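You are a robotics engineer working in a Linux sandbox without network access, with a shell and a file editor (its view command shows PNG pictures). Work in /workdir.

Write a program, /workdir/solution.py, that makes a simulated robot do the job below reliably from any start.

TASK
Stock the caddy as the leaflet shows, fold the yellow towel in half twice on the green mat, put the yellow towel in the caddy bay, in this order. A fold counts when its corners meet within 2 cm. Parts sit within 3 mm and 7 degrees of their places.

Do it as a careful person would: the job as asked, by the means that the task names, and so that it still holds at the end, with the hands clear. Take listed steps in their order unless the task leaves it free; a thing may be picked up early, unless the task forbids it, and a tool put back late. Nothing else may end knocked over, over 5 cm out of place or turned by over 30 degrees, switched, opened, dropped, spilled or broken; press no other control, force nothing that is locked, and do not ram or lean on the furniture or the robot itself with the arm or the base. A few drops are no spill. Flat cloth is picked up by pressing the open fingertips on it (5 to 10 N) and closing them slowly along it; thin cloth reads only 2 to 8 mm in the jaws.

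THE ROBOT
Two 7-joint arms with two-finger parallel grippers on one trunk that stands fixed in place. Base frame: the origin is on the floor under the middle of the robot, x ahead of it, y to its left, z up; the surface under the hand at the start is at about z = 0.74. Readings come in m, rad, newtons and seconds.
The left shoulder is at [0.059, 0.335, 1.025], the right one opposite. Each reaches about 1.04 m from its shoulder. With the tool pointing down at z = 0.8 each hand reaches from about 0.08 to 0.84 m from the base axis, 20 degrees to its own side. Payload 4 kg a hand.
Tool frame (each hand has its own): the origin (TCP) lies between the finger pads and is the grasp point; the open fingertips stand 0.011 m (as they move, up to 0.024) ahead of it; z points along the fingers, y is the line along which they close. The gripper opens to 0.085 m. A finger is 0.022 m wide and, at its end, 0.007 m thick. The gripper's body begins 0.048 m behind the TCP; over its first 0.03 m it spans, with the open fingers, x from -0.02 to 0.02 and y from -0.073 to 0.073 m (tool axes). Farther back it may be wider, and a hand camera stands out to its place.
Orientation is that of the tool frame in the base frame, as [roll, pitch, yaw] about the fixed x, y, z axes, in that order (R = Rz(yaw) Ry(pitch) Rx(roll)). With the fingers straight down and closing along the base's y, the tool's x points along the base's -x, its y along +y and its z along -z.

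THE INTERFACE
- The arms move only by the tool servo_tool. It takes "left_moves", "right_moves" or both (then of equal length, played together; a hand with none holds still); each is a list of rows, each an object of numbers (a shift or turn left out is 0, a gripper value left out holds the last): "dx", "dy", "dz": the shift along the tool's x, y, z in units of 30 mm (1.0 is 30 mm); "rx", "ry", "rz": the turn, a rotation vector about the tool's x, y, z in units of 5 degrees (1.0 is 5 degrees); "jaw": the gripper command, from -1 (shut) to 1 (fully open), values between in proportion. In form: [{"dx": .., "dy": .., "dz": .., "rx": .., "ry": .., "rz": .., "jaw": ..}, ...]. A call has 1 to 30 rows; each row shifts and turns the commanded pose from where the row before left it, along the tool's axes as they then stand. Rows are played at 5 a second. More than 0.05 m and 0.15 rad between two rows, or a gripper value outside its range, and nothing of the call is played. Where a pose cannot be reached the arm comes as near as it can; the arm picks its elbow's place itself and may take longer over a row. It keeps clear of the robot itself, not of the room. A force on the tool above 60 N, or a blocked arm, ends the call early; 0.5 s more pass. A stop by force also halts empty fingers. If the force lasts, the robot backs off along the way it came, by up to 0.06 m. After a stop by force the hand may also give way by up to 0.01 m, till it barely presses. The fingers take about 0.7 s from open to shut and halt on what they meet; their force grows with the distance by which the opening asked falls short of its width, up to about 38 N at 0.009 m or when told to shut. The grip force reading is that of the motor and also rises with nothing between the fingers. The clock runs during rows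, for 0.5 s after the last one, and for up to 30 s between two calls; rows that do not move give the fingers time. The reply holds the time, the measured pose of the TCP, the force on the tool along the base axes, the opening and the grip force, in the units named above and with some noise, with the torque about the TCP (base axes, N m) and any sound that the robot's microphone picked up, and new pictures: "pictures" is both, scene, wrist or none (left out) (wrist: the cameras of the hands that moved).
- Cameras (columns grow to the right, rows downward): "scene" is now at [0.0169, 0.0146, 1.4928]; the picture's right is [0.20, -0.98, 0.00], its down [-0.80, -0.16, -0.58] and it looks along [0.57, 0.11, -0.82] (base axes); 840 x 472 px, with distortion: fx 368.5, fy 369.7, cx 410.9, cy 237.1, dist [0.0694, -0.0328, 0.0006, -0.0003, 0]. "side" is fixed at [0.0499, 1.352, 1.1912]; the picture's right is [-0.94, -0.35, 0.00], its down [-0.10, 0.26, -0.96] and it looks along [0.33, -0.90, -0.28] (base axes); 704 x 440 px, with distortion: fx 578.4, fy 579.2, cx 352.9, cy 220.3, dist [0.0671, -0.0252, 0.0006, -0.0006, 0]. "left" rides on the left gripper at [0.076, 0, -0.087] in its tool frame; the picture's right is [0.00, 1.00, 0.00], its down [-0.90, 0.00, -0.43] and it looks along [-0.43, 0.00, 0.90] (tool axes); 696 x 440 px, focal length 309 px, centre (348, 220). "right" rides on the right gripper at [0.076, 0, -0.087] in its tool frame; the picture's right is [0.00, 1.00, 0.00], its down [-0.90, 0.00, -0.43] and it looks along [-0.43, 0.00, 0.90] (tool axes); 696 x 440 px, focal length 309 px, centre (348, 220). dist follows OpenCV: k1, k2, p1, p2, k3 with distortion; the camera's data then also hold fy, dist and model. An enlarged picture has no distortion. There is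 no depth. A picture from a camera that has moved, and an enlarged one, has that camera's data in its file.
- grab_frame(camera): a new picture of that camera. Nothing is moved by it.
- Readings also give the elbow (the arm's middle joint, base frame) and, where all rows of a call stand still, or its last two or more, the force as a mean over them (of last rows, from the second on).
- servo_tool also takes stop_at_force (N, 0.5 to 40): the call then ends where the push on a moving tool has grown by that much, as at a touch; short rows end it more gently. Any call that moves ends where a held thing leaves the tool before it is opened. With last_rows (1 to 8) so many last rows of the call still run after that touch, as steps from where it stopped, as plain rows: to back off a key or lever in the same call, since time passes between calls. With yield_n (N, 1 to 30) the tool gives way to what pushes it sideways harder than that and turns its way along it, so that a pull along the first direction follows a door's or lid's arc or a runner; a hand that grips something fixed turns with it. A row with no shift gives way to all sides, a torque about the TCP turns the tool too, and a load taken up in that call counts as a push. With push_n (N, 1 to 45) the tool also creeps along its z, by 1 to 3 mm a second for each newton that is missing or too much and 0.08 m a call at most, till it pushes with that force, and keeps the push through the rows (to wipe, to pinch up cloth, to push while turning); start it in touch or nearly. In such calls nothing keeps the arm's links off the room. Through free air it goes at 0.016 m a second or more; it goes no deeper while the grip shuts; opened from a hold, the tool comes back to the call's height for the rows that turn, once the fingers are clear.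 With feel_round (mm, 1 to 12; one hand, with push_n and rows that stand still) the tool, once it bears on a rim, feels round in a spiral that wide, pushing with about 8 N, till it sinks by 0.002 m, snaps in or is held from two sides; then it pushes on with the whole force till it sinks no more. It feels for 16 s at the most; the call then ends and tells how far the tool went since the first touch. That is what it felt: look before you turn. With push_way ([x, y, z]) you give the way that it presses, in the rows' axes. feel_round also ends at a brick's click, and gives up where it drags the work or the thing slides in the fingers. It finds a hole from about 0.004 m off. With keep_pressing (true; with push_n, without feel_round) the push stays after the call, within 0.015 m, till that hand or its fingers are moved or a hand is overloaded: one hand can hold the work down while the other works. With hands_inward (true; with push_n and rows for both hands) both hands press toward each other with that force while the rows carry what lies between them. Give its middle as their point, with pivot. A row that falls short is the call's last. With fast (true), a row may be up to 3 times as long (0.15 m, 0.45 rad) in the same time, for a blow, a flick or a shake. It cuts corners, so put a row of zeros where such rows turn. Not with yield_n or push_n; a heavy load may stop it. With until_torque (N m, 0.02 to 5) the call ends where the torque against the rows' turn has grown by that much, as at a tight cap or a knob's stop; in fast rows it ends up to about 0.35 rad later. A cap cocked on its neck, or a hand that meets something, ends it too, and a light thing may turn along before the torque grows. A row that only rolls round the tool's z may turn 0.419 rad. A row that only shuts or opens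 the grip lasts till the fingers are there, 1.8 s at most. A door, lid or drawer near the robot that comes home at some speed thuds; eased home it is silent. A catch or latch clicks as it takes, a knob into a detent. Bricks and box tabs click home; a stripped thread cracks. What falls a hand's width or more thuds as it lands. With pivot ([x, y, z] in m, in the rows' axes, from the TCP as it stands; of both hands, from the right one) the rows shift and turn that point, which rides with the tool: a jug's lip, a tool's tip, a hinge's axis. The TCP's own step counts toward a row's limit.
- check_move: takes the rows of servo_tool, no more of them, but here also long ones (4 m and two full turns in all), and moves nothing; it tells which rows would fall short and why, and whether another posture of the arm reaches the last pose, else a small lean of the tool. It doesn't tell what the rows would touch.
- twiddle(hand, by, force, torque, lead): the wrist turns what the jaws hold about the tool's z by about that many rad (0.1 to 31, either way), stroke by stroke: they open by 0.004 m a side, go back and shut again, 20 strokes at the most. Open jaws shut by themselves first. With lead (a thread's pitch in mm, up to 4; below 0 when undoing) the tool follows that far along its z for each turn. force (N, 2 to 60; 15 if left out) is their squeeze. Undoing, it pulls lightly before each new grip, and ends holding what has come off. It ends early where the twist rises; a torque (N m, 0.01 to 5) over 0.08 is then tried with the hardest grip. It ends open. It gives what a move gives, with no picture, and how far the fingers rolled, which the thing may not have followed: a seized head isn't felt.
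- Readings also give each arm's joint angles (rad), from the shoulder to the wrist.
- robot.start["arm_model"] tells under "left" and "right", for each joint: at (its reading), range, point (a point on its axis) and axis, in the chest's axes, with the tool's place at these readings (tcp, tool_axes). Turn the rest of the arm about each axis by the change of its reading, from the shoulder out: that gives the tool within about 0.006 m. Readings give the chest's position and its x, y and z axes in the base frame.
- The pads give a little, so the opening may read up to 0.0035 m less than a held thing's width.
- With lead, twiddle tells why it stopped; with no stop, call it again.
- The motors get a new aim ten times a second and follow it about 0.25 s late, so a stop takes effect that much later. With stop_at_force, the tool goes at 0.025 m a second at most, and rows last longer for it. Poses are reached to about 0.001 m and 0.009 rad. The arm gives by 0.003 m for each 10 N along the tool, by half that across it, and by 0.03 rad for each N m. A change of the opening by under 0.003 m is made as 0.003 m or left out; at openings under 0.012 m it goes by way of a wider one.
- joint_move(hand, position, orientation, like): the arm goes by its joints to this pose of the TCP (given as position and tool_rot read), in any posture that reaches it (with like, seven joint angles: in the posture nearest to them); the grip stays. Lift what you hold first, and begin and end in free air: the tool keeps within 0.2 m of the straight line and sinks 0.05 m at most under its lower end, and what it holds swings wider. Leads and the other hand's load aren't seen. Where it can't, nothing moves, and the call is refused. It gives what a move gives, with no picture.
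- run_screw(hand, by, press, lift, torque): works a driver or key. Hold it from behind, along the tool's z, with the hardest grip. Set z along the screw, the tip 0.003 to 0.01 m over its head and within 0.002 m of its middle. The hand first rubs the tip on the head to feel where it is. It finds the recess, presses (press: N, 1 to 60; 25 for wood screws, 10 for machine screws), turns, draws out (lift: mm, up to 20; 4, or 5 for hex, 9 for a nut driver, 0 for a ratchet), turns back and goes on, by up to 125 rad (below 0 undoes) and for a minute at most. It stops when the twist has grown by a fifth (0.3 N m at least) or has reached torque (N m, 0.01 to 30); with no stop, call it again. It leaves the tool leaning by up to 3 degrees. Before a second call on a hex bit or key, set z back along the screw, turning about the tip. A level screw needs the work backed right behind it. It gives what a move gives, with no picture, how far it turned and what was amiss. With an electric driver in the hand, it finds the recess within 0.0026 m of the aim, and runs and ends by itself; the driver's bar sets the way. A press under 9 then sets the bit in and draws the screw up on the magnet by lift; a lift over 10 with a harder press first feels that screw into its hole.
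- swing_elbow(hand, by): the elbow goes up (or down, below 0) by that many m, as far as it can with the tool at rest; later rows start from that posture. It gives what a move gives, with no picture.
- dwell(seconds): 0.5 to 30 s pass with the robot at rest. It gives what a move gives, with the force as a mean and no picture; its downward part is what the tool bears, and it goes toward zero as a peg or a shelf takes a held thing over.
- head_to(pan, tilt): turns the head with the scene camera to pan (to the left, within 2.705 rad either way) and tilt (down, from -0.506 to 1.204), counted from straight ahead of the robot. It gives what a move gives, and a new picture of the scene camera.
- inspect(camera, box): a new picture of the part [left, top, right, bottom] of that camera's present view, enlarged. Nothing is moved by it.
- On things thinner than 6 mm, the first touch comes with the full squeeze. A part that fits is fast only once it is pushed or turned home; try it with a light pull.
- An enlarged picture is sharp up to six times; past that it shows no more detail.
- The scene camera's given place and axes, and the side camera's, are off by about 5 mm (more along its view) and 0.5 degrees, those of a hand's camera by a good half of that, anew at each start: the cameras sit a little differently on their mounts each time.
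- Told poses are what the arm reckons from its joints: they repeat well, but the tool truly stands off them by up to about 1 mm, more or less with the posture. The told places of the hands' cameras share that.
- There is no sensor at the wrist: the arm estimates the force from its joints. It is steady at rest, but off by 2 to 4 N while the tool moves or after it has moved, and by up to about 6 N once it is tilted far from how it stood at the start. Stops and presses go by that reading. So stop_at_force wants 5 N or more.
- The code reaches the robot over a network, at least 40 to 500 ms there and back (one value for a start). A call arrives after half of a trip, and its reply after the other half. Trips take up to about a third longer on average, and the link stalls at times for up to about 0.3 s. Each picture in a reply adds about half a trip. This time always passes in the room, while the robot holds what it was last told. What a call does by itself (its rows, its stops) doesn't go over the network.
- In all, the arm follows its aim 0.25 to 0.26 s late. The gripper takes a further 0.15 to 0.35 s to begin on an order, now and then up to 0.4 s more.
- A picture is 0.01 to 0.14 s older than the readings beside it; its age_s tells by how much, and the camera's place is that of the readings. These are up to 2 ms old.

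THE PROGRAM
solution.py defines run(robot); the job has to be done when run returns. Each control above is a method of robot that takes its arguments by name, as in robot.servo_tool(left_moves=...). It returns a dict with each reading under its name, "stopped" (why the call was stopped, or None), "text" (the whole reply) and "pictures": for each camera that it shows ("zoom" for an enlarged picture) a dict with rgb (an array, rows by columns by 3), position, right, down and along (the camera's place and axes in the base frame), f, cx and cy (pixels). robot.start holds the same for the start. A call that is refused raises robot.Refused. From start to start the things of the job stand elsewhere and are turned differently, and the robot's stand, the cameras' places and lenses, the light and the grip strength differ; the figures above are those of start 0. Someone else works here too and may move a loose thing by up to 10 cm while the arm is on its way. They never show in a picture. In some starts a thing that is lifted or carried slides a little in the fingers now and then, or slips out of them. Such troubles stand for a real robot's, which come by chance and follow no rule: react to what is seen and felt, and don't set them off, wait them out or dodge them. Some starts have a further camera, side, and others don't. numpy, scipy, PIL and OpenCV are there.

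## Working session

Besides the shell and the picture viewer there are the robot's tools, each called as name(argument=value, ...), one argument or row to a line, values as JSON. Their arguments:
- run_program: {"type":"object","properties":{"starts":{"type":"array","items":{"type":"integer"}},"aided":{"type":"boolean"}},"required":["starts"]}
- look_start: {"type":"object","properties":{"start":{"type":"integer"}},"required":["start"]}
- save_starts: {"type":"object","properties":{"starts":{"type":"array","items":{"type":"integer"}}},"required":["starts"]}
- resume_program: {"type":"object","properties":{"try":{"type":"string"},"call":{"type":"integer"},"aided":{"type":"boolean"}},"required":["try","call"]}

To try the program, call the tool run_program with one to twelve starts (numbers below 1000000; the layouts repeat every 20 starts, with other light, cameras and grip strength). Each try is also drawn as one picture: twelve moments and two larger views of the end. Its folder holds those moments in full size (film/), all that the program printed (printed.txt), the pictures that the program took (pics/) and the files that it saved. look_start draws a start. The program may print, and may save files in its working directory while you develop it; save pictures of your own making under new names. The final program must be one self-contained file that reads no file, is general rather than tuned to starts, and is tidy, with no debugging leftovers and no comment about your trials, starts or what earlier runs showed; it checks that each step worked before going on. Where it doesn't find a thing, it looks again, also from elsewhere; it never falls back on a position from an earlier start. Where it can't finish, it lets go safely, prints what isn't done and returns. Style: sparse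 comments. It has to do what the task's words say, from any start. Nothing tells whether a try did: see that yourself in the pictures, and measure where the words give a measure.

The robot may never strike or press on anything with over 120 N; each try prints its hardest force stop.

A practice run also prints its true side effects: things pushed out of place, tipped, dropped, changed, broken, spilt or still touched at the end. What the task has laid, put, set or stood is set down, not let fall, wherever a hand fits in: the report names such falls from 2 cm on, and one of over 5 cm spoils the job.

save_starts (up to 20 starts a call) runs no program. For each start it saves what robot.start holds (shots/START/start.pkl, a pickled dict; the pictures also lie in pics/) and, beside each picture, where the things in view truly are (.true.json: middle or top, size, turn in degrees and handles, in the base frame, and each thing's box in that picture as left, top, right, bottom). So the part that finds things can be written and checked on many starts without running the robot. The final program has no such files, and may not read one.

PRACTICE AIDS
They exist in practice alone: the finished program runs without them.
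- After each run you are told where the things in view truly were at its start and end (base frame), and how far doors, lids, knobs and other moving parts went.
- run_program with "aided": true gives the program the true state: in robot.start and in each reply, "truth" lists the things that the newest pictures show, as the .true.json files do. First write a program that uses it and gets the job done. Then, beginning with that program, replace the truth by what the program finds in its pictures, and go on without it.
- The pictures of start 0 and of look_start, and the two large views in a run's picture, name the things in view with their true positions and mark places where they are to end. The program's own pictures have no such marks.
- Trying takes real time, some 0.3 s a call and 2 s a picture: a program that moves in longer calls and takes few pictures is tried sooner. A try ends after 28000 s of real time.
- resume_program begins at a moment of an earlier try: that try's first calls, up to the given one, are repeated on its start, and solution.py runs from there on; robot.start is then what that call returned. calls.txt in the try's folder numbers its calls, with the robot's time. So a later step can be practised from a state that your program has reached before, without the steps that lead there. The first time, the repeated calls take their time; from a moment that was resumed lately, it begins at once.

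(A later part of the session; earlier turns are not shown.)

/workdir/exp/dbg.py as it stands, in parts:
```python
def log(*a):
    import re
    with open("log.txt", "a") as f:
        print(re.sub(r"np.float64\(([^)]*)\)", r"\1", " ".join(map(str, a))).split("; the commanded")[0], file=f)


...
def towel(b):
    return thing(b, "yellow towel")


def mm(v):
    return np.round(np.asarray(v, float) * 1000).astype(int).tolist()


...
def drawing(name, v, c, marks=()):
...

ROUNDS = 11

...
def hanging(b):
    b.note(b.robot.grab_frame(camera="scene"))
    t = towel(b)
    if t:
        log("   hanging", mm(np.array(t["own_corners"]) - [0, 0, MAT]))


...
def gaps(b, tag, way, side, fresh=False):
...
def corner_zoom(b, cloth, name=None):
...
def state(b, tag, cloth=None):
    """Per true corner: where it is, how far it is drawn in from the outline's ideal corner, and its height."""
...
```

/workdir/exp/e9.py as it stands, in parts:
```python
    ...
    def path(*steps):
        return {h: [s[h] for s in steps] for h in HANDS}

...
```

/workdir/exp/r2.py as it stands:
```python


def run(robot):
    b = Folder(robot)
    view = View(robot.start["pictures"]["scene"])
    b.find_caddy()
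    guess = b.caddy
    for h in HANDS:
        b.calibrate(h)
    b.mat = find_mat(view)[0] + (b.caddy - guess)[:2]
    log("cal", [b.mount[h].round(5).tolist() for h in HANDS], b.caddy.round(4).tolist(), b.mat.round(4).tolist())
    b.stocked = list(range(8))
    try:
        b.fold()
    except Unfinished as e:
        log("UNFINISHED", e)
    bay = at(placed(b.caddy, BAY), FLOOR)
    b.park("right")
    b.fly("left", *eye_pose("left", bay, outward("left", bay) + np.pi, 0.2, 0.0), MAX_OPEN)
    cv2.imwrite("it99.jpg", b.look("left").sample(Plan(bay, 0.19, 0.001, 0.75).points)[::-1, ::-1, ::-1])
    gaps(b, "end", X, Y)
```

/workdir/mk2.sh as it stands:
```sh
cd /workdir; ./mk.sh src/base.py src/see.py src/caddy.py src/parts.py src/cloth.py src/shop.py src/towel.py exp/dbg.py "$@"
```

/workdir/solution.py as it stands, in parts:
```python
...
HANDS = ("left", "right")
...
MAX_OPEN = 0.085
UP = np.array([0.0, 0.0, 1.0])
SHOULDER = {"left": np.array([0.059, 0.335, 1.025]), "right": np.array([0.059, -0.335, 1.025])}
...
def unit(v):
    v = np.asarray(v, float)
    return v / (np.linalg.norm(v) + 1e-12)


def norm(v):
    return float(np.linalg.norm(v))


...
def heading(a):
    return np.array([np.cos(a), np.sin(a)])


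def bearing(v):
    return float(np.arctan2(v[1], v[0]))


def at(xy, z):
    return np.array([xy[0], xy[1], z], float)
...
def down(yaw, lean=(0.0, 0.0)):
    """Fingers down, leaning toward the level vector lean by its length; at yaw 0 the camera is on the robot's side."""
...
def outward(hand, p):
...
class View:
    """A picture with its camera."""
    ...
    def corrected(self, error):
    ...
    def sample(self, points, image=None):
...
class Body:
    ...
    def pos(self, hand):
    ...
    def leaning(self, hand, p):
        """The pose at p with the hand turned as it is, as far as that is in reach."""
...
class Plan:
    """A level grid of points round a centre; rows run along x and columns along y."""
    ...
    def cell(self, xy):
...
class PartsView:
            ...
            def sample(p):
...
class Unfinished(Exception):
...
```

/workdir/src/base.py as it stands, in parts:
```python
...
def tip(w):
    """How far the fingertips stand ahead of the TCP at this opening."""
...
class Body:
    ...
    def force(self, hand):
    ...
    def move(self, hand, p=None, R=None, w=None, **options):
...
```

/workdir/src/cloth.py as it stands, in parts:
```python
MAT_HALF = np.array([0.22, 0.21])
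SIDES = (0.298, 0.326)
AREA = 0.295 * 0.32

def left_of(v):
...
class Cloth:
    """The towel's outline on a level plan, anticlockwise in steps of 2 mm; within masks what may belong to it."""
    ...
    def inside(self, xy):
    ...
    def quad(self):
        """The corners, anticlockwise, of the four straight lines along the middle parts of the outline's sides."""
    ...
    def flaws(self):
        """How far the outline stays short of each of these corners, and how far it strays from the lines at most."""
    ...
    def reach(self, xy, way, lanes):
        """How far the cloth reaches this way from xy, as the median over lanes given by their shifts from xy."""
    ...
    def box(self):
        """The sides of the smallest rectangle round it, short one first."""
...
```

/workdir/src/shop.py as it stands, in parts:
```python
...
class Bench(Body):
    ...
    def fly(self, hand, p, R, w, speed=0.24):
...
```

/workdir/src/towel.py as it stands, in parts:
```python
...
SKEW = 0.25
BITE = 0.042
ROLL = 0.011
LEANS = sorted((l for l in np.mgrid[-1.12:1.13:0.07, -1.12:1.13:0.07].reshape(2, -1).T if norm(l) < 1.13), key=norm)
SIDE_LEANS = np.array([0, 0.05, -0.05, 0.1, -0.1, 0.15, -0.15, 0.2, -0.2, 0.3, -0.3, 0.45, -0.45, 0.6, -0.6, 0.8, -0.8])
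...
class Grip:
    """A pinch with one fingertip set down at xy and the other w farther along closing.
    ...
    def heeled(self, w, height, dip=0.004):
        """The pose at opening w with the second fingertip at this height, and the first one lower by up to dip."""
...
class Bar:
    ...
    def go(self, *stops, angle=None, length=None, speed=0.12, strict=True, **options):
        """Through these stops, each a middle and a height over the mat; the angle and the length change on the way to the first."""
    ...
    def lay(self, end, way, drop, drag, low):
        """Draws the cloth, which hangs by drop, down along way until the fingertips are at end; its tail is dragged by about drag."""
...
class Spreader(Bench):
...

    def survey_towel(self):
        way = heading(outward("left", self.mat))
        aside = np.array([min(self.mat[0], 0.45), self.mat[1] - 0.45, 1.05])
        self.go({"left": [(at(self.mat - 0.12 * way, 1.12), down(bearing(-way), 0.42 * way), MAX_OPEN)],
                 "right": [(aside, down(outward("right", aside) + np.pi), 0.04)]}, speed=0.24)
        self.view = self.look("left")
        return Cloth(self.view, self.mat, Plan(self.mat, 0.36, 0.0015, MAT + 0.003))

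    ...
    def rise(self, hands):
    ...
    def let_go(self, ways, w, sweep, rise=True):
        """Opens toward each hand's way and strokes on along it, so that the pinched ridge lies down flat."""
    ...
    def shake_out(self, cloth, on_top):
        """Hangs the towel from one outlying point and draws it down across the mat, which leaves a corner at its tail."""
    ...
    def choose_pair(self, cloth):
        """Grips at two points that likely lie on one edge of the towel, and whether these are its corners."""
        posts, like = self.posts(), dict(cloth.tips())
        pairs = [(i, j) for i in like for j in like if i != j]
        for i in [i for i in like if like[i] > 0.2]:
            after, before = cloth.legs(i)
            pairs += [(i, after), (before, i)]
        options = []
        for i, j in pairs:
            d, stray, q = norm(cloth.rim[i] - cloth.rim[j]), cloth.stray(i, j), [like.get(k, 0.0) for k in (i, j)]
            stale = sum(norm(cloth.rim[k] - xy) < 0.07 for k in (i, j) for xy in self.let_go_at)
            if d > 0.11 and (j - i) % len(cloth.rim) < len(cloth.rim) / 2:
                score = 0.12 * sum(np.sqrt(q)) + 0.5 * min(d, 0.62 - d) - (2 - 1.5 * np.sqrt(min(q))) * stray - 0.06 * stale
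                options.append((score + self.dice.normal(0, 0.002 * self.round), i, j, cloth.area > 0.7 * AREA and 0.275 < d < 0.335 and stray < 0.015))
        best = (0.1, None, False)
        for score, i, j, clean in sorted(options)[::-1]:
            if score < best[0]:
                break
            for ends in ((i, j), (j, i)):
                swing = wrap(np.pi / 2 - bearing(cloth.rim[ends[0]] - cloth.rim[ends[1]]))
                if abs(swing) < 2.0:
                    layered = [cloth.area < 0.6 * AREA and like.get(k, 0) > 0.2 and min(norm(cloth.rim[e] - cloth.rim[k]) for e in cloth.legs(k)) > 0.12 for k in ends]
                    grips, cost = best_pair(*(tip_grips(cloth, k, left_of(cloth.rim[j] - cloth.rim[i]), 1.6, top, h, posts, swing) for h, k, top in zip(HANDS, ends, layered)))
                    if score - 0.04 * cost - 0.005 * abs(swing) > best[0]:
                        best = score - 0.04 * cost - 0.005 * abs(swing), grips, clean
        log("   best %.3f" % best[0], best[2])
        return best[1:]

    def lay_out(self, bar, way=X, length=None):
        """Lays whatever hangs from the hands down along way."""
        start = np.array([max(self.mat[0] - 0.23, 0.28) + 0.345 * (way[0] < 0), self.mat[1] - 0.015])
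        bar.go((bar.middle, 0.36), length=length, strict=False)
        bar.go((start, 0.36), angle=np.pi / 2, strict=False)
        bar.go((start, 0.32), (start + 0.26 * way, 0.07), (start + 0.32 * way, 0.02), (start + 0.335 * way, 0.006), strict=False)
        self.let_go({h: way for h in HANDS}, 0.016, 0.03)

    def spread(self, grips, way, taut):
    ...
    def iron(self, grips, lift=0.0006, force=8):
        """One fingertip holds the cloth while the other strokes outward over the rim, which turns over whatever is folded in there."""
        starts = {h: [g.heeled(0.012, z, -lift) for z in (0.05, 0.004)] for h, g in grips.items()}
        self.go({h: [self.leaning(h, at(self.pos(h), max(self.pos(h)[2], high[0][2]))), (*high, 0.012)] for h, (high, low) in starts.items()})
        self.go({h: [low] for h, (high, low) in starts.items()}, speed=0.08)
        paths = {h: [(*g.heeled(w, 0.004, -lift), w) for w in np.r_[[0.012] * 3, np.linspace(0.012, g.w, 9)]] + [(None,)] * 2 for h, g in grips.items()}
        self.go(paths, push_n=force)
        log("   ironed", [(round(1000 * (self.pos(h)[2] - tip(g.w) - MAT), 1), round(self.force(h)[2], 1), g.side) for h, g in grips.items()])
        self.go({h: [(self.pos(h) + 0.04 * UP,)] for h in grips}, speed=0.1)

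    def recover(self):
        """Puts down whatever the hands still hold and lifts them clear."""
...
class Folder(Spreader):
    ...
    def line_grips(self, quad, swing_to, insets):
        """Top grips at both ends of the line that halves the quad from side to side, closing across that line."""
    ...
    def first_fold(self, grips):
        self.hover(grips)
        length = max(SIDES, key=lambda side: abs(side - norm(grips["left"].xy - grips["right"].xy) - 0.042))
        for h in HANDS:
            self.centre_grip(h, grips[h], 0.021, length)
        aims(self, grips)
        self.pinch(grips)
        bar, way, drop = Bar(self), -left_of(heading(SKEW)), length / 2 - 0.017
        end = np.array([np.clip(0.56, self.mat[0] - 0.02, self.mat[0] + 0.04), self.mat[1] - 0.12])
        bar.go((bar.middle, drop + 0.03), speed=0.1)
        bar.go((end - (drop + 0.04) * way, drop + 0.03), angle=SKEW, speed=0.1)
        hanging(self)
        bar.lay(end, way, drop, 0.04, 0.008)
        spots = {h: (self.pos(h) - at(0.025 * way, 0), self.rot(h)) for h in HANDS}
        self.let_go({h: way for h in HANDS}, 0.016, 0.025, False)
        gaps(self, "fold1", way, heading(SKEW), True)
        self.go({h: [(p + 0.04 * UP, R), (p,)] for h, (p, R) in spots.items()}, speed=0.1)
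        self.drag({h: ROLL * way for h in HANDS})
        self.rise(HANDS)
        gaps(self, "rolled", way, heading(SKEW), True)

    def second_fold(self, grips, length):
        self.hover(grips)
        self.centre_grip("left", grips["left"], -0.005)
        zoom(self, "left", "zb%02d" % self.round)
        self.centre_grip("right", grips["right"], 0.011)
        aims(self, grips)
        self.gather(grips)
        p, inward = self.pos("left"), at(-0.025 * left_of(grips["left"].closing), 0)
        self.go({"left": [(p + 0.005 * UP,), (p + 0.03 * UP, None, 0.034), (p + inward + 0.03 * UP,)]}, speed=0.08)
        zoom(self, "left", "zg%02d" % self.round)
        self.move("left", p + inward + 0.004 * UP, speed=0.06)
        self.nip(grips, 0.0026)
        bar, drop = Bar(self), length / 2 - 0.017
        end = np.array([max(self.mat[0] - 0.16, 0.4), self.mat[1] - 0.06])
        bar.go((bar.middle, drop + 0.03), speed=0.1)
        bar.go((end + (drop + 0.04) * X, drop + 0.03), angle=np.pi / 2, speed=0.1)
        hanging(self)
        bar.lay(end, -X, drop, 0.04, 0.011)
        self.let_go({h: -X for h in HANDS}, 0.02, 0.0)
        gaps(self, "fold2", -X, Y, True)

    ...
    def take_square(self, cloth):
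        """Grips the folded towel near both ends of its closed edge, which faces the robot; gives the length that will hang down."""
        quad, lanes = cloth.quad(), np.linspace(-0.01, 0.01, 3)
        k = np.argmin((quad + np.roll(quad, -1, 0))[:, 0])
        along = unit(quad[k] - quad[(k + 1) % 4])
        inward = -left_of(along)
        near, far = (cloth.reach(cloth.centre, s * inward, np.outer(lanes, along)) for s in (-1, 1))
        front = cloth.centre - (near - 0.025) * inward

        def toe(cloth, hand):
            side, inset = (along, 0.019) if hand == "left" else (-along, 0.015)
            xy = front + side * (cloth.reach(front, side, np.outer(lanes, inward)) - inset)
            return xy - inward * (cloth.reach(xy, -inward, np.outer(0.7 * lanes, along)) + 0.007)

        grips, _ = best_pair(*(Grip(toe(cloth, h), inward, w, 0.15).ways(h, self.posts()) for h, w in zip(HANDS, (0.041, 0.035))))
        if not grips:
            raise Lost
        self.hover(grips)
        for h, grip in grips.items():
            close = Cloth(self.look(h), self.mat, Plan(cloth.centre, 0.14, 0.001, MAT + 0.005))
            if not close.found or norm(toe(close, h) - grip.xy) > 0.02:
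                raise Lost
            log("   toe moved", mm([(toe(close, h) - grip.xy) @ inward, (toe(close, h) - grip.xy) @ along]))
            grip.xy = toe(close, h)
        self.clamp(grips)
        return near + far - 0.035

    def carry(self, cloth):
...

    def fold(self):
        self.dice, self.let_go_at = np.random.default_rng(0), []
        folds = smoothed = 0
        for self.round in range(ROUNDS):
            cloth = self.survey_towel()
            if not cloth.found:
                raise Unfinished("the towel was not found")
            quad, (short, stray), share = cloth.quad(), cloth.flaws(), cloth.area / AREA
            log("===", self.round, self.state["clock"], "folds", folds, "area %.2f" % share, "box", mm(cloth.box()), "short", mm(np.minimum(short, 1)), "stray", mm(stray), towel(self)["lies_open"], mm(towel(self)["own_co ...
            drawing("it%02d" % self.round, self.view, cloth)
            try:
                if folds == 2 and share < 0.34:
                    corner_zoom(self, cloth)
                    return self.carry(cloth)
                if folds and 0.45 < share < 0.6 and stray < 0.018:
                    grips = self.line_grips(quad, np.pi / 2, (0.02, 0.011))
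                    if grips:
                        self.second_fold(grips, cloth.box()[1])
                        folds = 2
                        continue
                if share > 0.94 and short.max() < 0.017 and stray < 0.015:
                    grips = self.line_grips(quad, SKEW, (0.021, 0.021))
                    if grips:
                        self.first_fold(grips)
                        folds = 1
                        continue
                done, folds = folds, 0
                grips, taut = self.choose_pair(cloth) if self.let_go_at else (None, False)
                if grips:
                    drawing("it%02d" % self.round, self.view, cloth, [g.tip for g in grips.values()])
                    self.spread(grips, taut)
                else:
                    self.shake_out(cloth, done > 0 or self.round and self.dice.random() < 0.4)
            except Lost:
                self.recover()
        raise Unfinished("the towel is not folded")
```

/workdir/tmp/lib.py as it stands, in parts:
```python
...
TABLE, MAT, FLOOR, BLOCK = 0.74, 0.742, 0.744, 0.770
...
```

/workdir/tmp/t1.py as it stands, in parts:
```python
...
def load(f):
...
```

View /workdir/runs/064_start6/pics/142_left.png

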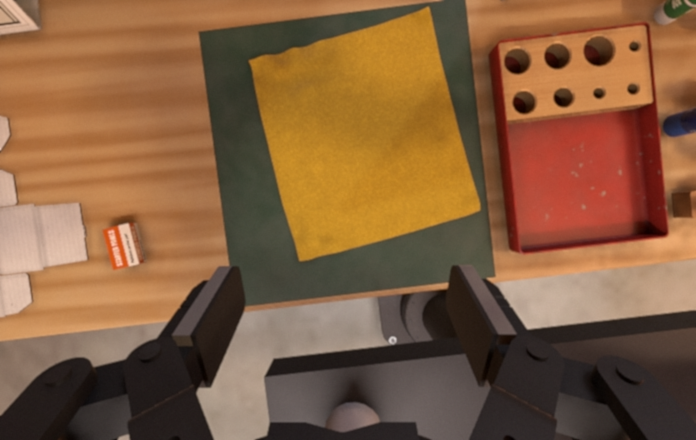

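```bash
cd /workdir && cp src/towel.py src/towel_v064.py.bak && python3 - <<'EOF'
import re
s = open('src/cloth.py').read()
s = s.replace("SIDES = (0.298, 0.326)\n", "SIDES = np.array([0.298, 0.326])\n")
s = s.rstrip("\n") + '''

    def frame(self, way):
        """The corners of the flat towel's rectangle that fits the outline best; where it could slide, it overhangs toward way."""
        base, half, best = np.radians(cv2.minAreaRect(self.rim.astype(np.float32))[2]), SIDES / 2 + 0.001, (-np.inf,)
        for angle in base + np.radians(np.add.outer((0, 90), np.arange(-10, 10.1, 0.5)).ravel()):
            axes = np.array([heading(angle), left_of(heading(angle))])
            q = self.rim @ axes.T
            low, high = np.percentile(q, (5, 95), axis=0)
            for share in itertools.product((0, 0.5, 1), repeat=2):
                middle = low + half + np.array(share) * (high - low - 2 * half)
                off = (np.abs(q - middle) - half).max(1)
                score = np.mean(np.exp(-(off / 0.004) ** 2) - 30 * np.maximum(off - 0.003, 0)) + 0.1 * np.tanh((middle @ axes - self.centre) @ way / 0.008)
                if score > best[0]:
                    best = score, (middle + half * [(1, 1), (-1, 1), (-1, -1), (1, -1)]) @ axes
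        return best[1]

    def lacks(self, way):
        """For each corner of that rectangle: how far the outline stays short of it, where, and in which direction."""
        nearest = [(corner, self.rim[np.linalg.norm(self.rim - corner, axis=1).argmin()]) for corner in self.frame(way)]
        return [(norm(corner - xy) * (self.inside(corner[None])[0] < 0.001), xy, unit(corner - xy)) for corner, xy in nearest]

    def lane(self, xy, out):
        """Where a stroke that runs out near xy crosses the outline, moved aside until it starts well within the cloth."""
        for shift in sorted(np.arange(-0.03, 0.031, 0.002), key=abs):
            start = xy + shift * left_of(out) - 0.04 * out
            if self.inside(start - np.outer((0, 0.02), out)).min() > 0.016:
                return start + out * self.reach(start, out, np.outer(np.linspace(-0.004, 0.004, 3), left_of(out)))
'''
open('src/cloth.py', 'w').write(s + "")

s = open('src/towel.py').read()
s = s.replace("ROLL = 0.011\n", "")
s = s.replace("at(self.mat - 0.12 * way, 1.12)", "at(self.mat - 0.125 * way, 1.16)")
s = s.replace('''        best = (0.1, None, False)
''', '''        best = (0.1, None, None, False)
''')
s = s.replace("for ends in ((i, j), (j, i)):", "for ends, way in (((i, j), X), ((j, i), -X)):")
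s = s.replace('''                    if score - 0.04 * cost - 0.005 * abs(swing) > best[0]:
                        best = score - 0.04 * cost - 0.005 * abs(swing), grips, clean
        log("   best %.3f" % best[0], best[2])
''', '''                    worth = score - 0.04 * cost - 0.005 * abs(swing) + 0.005 * way[0]
                    if worth > best[0]:
                        best = worth, grips, way, clean
        log("   best %.3f" % best[0], best[2:])
''')
s = s.replace('''        start = np.array([max(self.mat[0] - 0.23, 0.28) + 0.345 * (way[0] < 0), self.mat[1] - 0.015])
''', '''        start = np.array([max(self.mat[0] - 0.22, 0.28) if way[0] > 0 else self.mat[0] + 0.185, self.mat[1] - 0.01])
        self.laid, self.ironed = way, []
''')
s = s.replace('''        self.go({h: [(self.pos(h) + 0.04 * UP,)] for h in grips}, speed=0.1)

    def recover''', '''        for _ in range(2):
            if not self.go({h: [(high[0],)] for h, (high, low) in starts.items()} if _ else {h: [(self.pos(h) + 0.04 * UP,)] for h in grips}, speed=0.1)["stopped"]:
                break

    def smooth(self, cloth):
        """Irons out toward those corners that the outline stays short of; False if there is nothing left to try."""
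        posts, done = self.posts(), 0
        for lack, xy, out in sorted(cloth.lacks(self.laid), key=lambda l: -l[0]):
            xy = cloth.lane(xy, out) if 0.009 < lack < 0.06 else None
            tried = [before for p, before in self.ironed if xy is not None and norm(p - xy) < 0.06]
            if xy is None or len(tried) > 1 and lack > tried[-1] - 0.005 or len(tried) > 2:
                continue
            ways = [(way.cost + 0.1 * (h == "right"), h, way) for h in HANDS for way in Grip(xy + 0.026 * out, -out, 0.082).ways(h, posts) if abs(way.side) < 0.35]
            log("   lane", mm(lack), mm(xy - cloth.centre), out.round(1), len(ways), len(tried))
            if ways and (xy + 0.026 * out)[0] > self.mat[0] - MAT_HALF[0]:
                _, hand, way = min(ways, key=lambda w: w[0])
                self.make_room(hand)
                self.iron({hand: way})
                self.ironed.append((xy, lack))
                done += 1
        return done > 0

    def recover''')
s = s.replace('''    def survey_towel(self):
        way = heading(outward("left", self.mat))
        aside = np.array([min(self.mat[0], 0.45), self.mat[1] - 0.45, 1.05])
        self.go({"left": [(at(self.mat - 0.125 * way, 1.16), down(bearing(-way), 0.42 * way), MAX_OPEN)],
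                 "right": [(aside, down(outward("right", aside) + np.pi), 0.04)]}, speed=0.24)
''', '''    def aside(self, hand):
        p = np.array([min(self.mat[0], 0.45), self.mat[1] + 0.45 * np.sign(SHOULDER[hand][1]), 1.05])
        return p, down(outward(hand, p) + np.pi)

    def make_room(self, hand):
        other = HANDS[hand == "left"]
        if norm(self.pos(other) - self.aside(other)[0]) > 0.02:
            self.go({other: [self.leaning(other, at(self.pos(other), max(self.pos(other)[2], 0.96))), self.aside(other)]}, speed=0.24)

    def survey_towel(self):
        way = heading(outward("left", self.mat))
        if min(self.pos(h)[2] for h in HANDS) < 0.9:
            self.rise(HANDS)
        self.go({"left": [(at(self.mat - 0.125 * way, 1.16), down(bearing(-way), 0.42 * way), MAX_OPEN)], "right": [(*self.aside("right"), 0.04)]}, speed=0.24)
''')
# fold 1 without the roll
a = s.index("        spots = {h: (self.pos(h) - at(0.025 * way, 0)")
b = s.index("    def second_fold")
s = s[:a] + '''        self.let_go({h: way for h in HANDS}, 0.016, 0.025)
        gaps(self, "fold1", way, heading(SKEW), True)

''' + s[b:]
s = s.replace('''        end = np.array([max(self.mat[0] - 0.16, 0.4), self.mat[1] - 0.06])''', '''        end = np.array([max(self.mat[0] - 0.15, 0.38) + drop, self.mat[1] - 0.07])''')
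s = s.replace('''        bar.go((end + (drop + 0.04) * X, drop + 0.03), angle=np.pi / 2, speed=0.1)
        hanging(self)
        bar.lay(end, -X, drop, 0.04, 0.011)
        self.let_go({h: -X for h in HANDS}, 0.02, 0.0)
        gaps(self, "fold2", -X, Y, True)''', '''        bar.go((end - (drop + 0.04) * X, drop + 0.03), angle=np.pi / 2, speed=0.1)
        hanging(self)
        bar.lay(end, X, drop, 0.04, 0.011)
        self.let_go({h: X for h in HANDS}, 0.02, 0.0)
        gaps(self, "fold2", X, Y, True)''')
s = s.replace("Grips the folded towel near both ends of its closed edge, which faces the robot", "Grips the folded towel near both ends of its open edge, which faces the robot")
a = s.index("    def fold(self):")
s = s[:a] + '''    def fold(self):
        self.dice, self.let_go_at, self.laid, self.ironed = np.random.default_rng(0), [], X, []
        folds = 0
        for self.round in range(ROUNDS):
            cloth = self.survey_towel()
            if not cloth.found:
                raise Unfinished("the towel was not found")
            quad, (short, stray), share = cloth.quad(), cloth.flaws(), cloth.area / AREA
            lack = [l[0] for l in cloth.lacks(self.laid)] if share > 0.7 else [1.0]
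            log("===", self.round, self.state["clock"], "folds", folds, "area %.2f" % share, "box", mm(cloth.box()), "short", mm(lack if share > 0.7 else np.minimum(short, 1)), "stray", mm(stray), towel(self)["lies_open"], mm(towel(self)["own_corners"]))
            drawing("it%02d" % self.round, self.view, cloth, cloth.frame(self.laid) if share > 0.7 else ())
            if share > 0.7:
                state(self, "", cloth)
            try:
                if folds == 2 and share < 0.34:
                    corner_zoom(self, cloth)
                    return self.carry(cloth)
                if folds and 0.45 < share < 0.6 and stray < 0.018:
                    grips = self.line_grips(quad, np.pi / 2, (0.02, 0.011))
                    if grips:
                        self.second_fold(grips, cloth.box()[1])
                        folds = 2
                        continue
                done, folds = folds, 0
                if share > 0.78 and len(self.ironed) < 8 and self.smooth(cloth):
                    continue
                if share > 0.97 and max(lack) < 0.013 and stray < 0.015:
                    grips = self.line_grips(quad, SKEW, (0.021, 0.021))
                    if grips:
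                        self.first_fold(grips)
                        folds = 1
                        continue
                grips, way, taut = self.choose_pair(cloth) if self.let_go_at else (None, None, False)
                if grips:
                    drawing("it%02d" % self.round, self.view, cloth, [g.tip for g in grips.values()])
                    self.spread(grips, way, taut)
                else:
                    self.shake_out(cloth, done > 0 or self.round and self.dice.random() < 0.4)
            except Lost:
                self.recover()
        raise Unfinished("the towel is not folded")
'''
open('src/towel.py', 'w').write(s)
s = open('exp/dbg.py').read()
s = s.replace("ROUNDS = 11", "ROUNDS = 16")
open('exp/dbg.py', 'w').write(s)
EOF
cat > tmp/t_lacks.py <<'EOF'
import sys, json, glob, time
sys.path.insert(0, '/workdir')
import numpy as np, cv2
import solution as S
def pic(path):
    d = json.load(open(path[:-4] + '.json')); d['rgb'] = cv2.imread(path)[:, :, ::-1]
    return d
ims = []
for run in sys.argv[1:]:
    L = [l for l in open('runs/%s/log.txt' % run) if l.startswith('cal')][0]
    m, c, mat = eval(L[4:].replace('] [', '], ['))
    for p in sorted(glob.glob('runs/%s/pics/*_left.png' % run)):
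        d = pic(p)
        if d['position'][2] < 1.15 or 'f' not in d: continue
        v = S.View(d).corrected(np.array(m[0]))
        cl = S.Cloth(v, np.array(mat), S.Plan(mat, 0.36, 0.0015, S.MAT + 0.003))
        if cl.area / S.AREA < 0.75: continue
        t = time.time(); lk = cl.lacks(S.X); t = time.time() - t
        im = v.sample(cl.plan.points)[:, :, ::-1].copy()
        cv2.polylines(im, [cl.plan.cell(cl.frame(S.X)).round().astype(np.int32)], True, (255, 255, 255), 1)
        for l, xy, out in lk:
            q = cl.lane(xy, out) if l > 0.009 else None
            if q is not None:
                cv2.arrowedLine(im, tuple(cl.plan.cell(q - 0.046 * out).astype(int).tolist()), tuple(cl.plan.cell(q + 0.026 * out).astype(int).tolist()), (255, 0, 0), 2)
        im = im[::-1, ::-1][70:-70, 70:-70].copy()
        cv2.putText(im, '%s %.2f %s' % (run[9:], cl.area / S.AREA, S.mm([l[0] for l in lk])), (3, 14), 0, 0.5, (255, 255, 255), 1)
        ims.append(im)
print(len(ims), t)
ims = ims[:30]
ims += [0 * ims[0]] * (-len(ims) % 6)
cv2.imwrite('tmp/m.png', np.vstack([np.hstack(ims[i:i + 6]) for i in range(0, len(ims), 6)]))
EOF
./mk2.sh exp/r2.py && cat runs/055_start0/pics/$(ls runs/055_start0/pics | grep left.json | head -1) | head -30; python3 tmp/t_lacks.py 055_start0 055_start4 055_start8 055_start11 055_start10 055_start7
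```

```text
{"position": [0.4314, 0.1932, 1.091], "right": [-0.0004, 1.0, -0.0014], "down": [0.9026, 0.001, 0.4307], "along": [0.4307, -0.0011, -0.9026], "f": 309.0, "cx": 348.0, "cy": 220.0, "age_s": 0.046}32 0.04410600662231445
```

View /workdir/tmp/m.png

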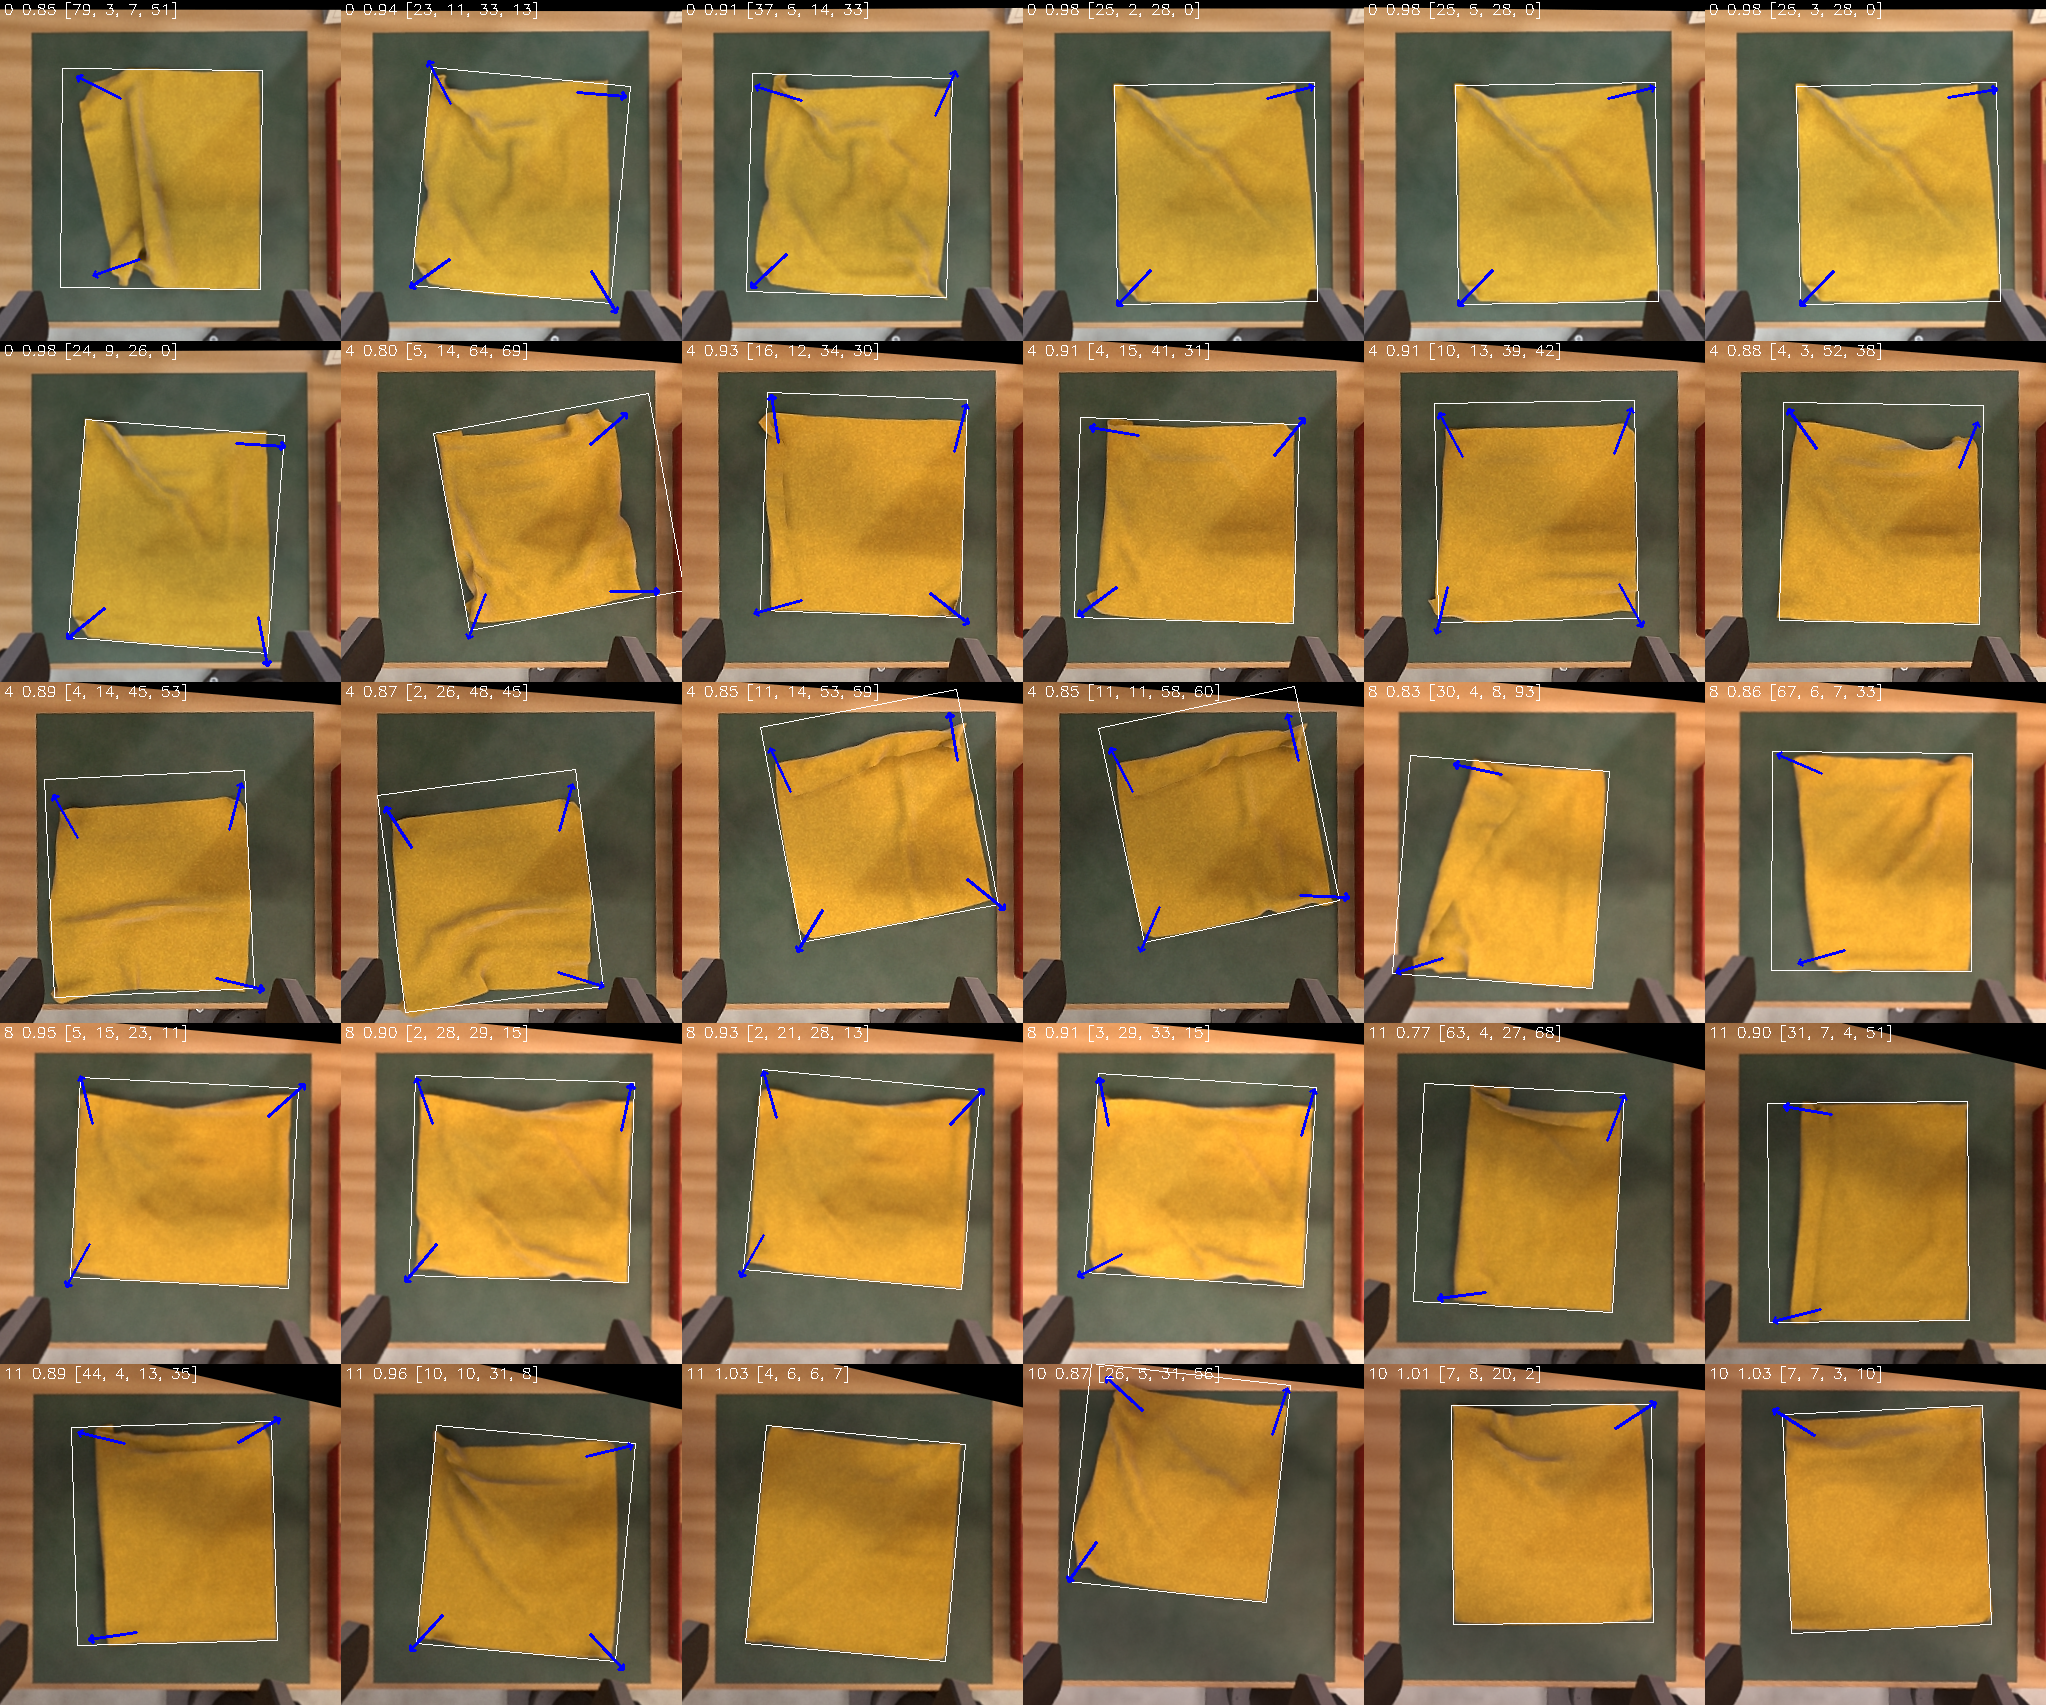

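```bash
cd /workdir && python3 - <<'EOF'
s = open('src/towel.py').read()
s = s.replace('''                if share > 0.78 and len(self.ironed) < 8 and self.smooth(cloth):
                    continue
                if share > 0.97 and max(lack) < 0.013 and stray < 0.015:
''', '''                flat = share > 0.985 and short.max() < 0.009 and stray < 0.011
                if not flat and share > 0.78 and len(self.ironed) < 8 and self.smooth(cloth):
                    continue
                if flat or share > 0.97 and max(lack) < 0.013 and stray < 0.015:
''')
s = s.replace('''if xy is None or len(tried) > 1 and lack > tried[-1] - 0.005 or len(tried) > 2:''', '''if xy is None or tried and lack > tried[-1] - 0.004 or len(tried) > 2:''')
s = s.replace('''        for _ in range(2):
            if not self.go({h: [(high[0],)] for h, (high, low) in starts.items()} if _ else {h: [(self.pos(h) + 0.04 * UP,)] for h in grips}, speed=0.1)["stopped"]:
                break
''', '''        above = {h: [(self.pos(h) + 0.05 * UP,)] for h in grips}
        if self.go(above, speed=0.1)["stopped"]:
            self.go(above, speed=0.1)
''')
s = s.replace('''                self.iron({hand: way})
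                self.ironed.append((xy, lack))
                done += 1
        return done > 0
''', '''                self.iron({hand: way})
                done.append((xy, lack))
        self.ironed += done
        return bool(done)
''').replace("posts, done = self.posts(), 0", "posts, done = self.posts(), []")
s = s.replace('''        self.go({h: [self.leaning(h, at(self.pos(h), max(self.pos(h)[2], high[0][2]))), (*high, 0.012)] for h, (high, low) in starts.items()})
''', '''        for h, (high, low) in starts.items():
            self.go({h: [self.leaning(h, at(self.pos(h), max(self.pos(h)[2], 0.84)))] * 1}) if self.pos(h)[2] < 0.8 else None
            self.fly(h, *high, 0.012)
''')
open('src/towel.py', 'w').write(s)
EOF
./mk2.sh exp/r2.py && grep -n "def iron" -A 16 src/towel.py
```

```text
290:    def iron(self, grips, lift=0.0006, force=8):
291-        """One fingertip holds the cloth while the other strokes outward over the rim, which turns over whatever is folded in there."""
292-        starts = {h: [g.heeled(0.012, z, -lift) for z in (0.05, 0.004)] for h, g in grips.items()}
293-        for h, (high, low) in starts.items():
294-            self.go({h: [self.leaning(h, at(self.pos(h), max(self.pos(h)[2], 0.84)))] * 1}) if self.pos(h)[2] < 0.8 else None
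295-            self.fly(h, *high, 0.012)
296-        self.go({h: [low] for h, (high, low) in starts.items()}, speed=0.08)
297-        paths = {h: [(*g.heeled(w, 0.004, -lift), w) for w in np.r_[[0.012] * 3, np.linspace(0.012, g.w, 9)]] + [(None,)] * 2 for h, g in grips.items()}
298-        self.go(paths, push_n=force)
299-        log("   ironed", [(round(1000 * (self.pos(h)[2] - tip(g.w) - MAT), 1), round(self.force(h)[2], 1), g.side) for h, g in grips.items()])
300-        above = {h: [(self.pos(h) + 0.05 * UP,)] for h in grips}
301-        if self.go(above, speed=0.1)["stopped"]:
302-            self.go(above, speed=0.1)
303-
304-    def smooth(self, cloth):
305-        """Irons out toward those corners that the outline stays short of; False if there is nothing left to try."""
306-        posts, done = self.posts(), []
```

```bash
cd /workdir && python3 - <<'EOF'
s = open('src/towel.py').read()
a, b = s.index("    def iron(self"), s.index("    def smooth(self")
s = s[:a] + '''    def iron(self, hand, grip):
        """One fingertip holds the cloth while the other strokes outward over the rim, which turns over whatever is folded in there."""
        pose = lambda w, height: grip.heeled(w, height, -0.0006)
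        self.make_room(hand)
        if not self.fly(hand, *pose(0.012, 0.05), 0.012):
            raise Lost
        self.move(hand, *pose(0.012, 0.004), speed=0.08)
        self.go({hand: [(*pose(w, 0.004), w) for w in np.r_[[0.012] * 3, np.linspace(0.012, grip.w, 9)]] + [(None,)] * 2}, push_n=8)
        log("   ironed", hand, round(1000 * (self.pos(hand)[2] - tip(grip.w) - MAT), 1), round(self.force(hand)[2], 1), grip.side)
        above = self.pos(hand) + 0.05 * UP
        if self.move(hand, above, speed=0.1)["stopped"]:
            self.move(hand, above, speed=0.1)

''' + s[b:]
s = s.replace('''                self.make_room(hand)
                self.iron({hand: way})
''', '''                self.iron(hand, way)
''')
s = s.replace('''            ways = [(way.cost + 0.1 * (h == "right"), h, way) for h in HANDS for way in Grip(xy + 0.026 * out, -out, 0.082).ways(h, posts) if abs(way.side) < 0.35]
''', '''            ways = [(way.cost + 0.1 * (h == "right"), h, way) for h in HANDS for way in Grip(xy + 0.026 * out, -out, 0.082).ways(h, posts) if abs(way.side) < 0.5]
''')
open('src/towel.py', 'w').write(s)
EOF
./mk2.sh exp/r2.py
```

```text
(no output)
```

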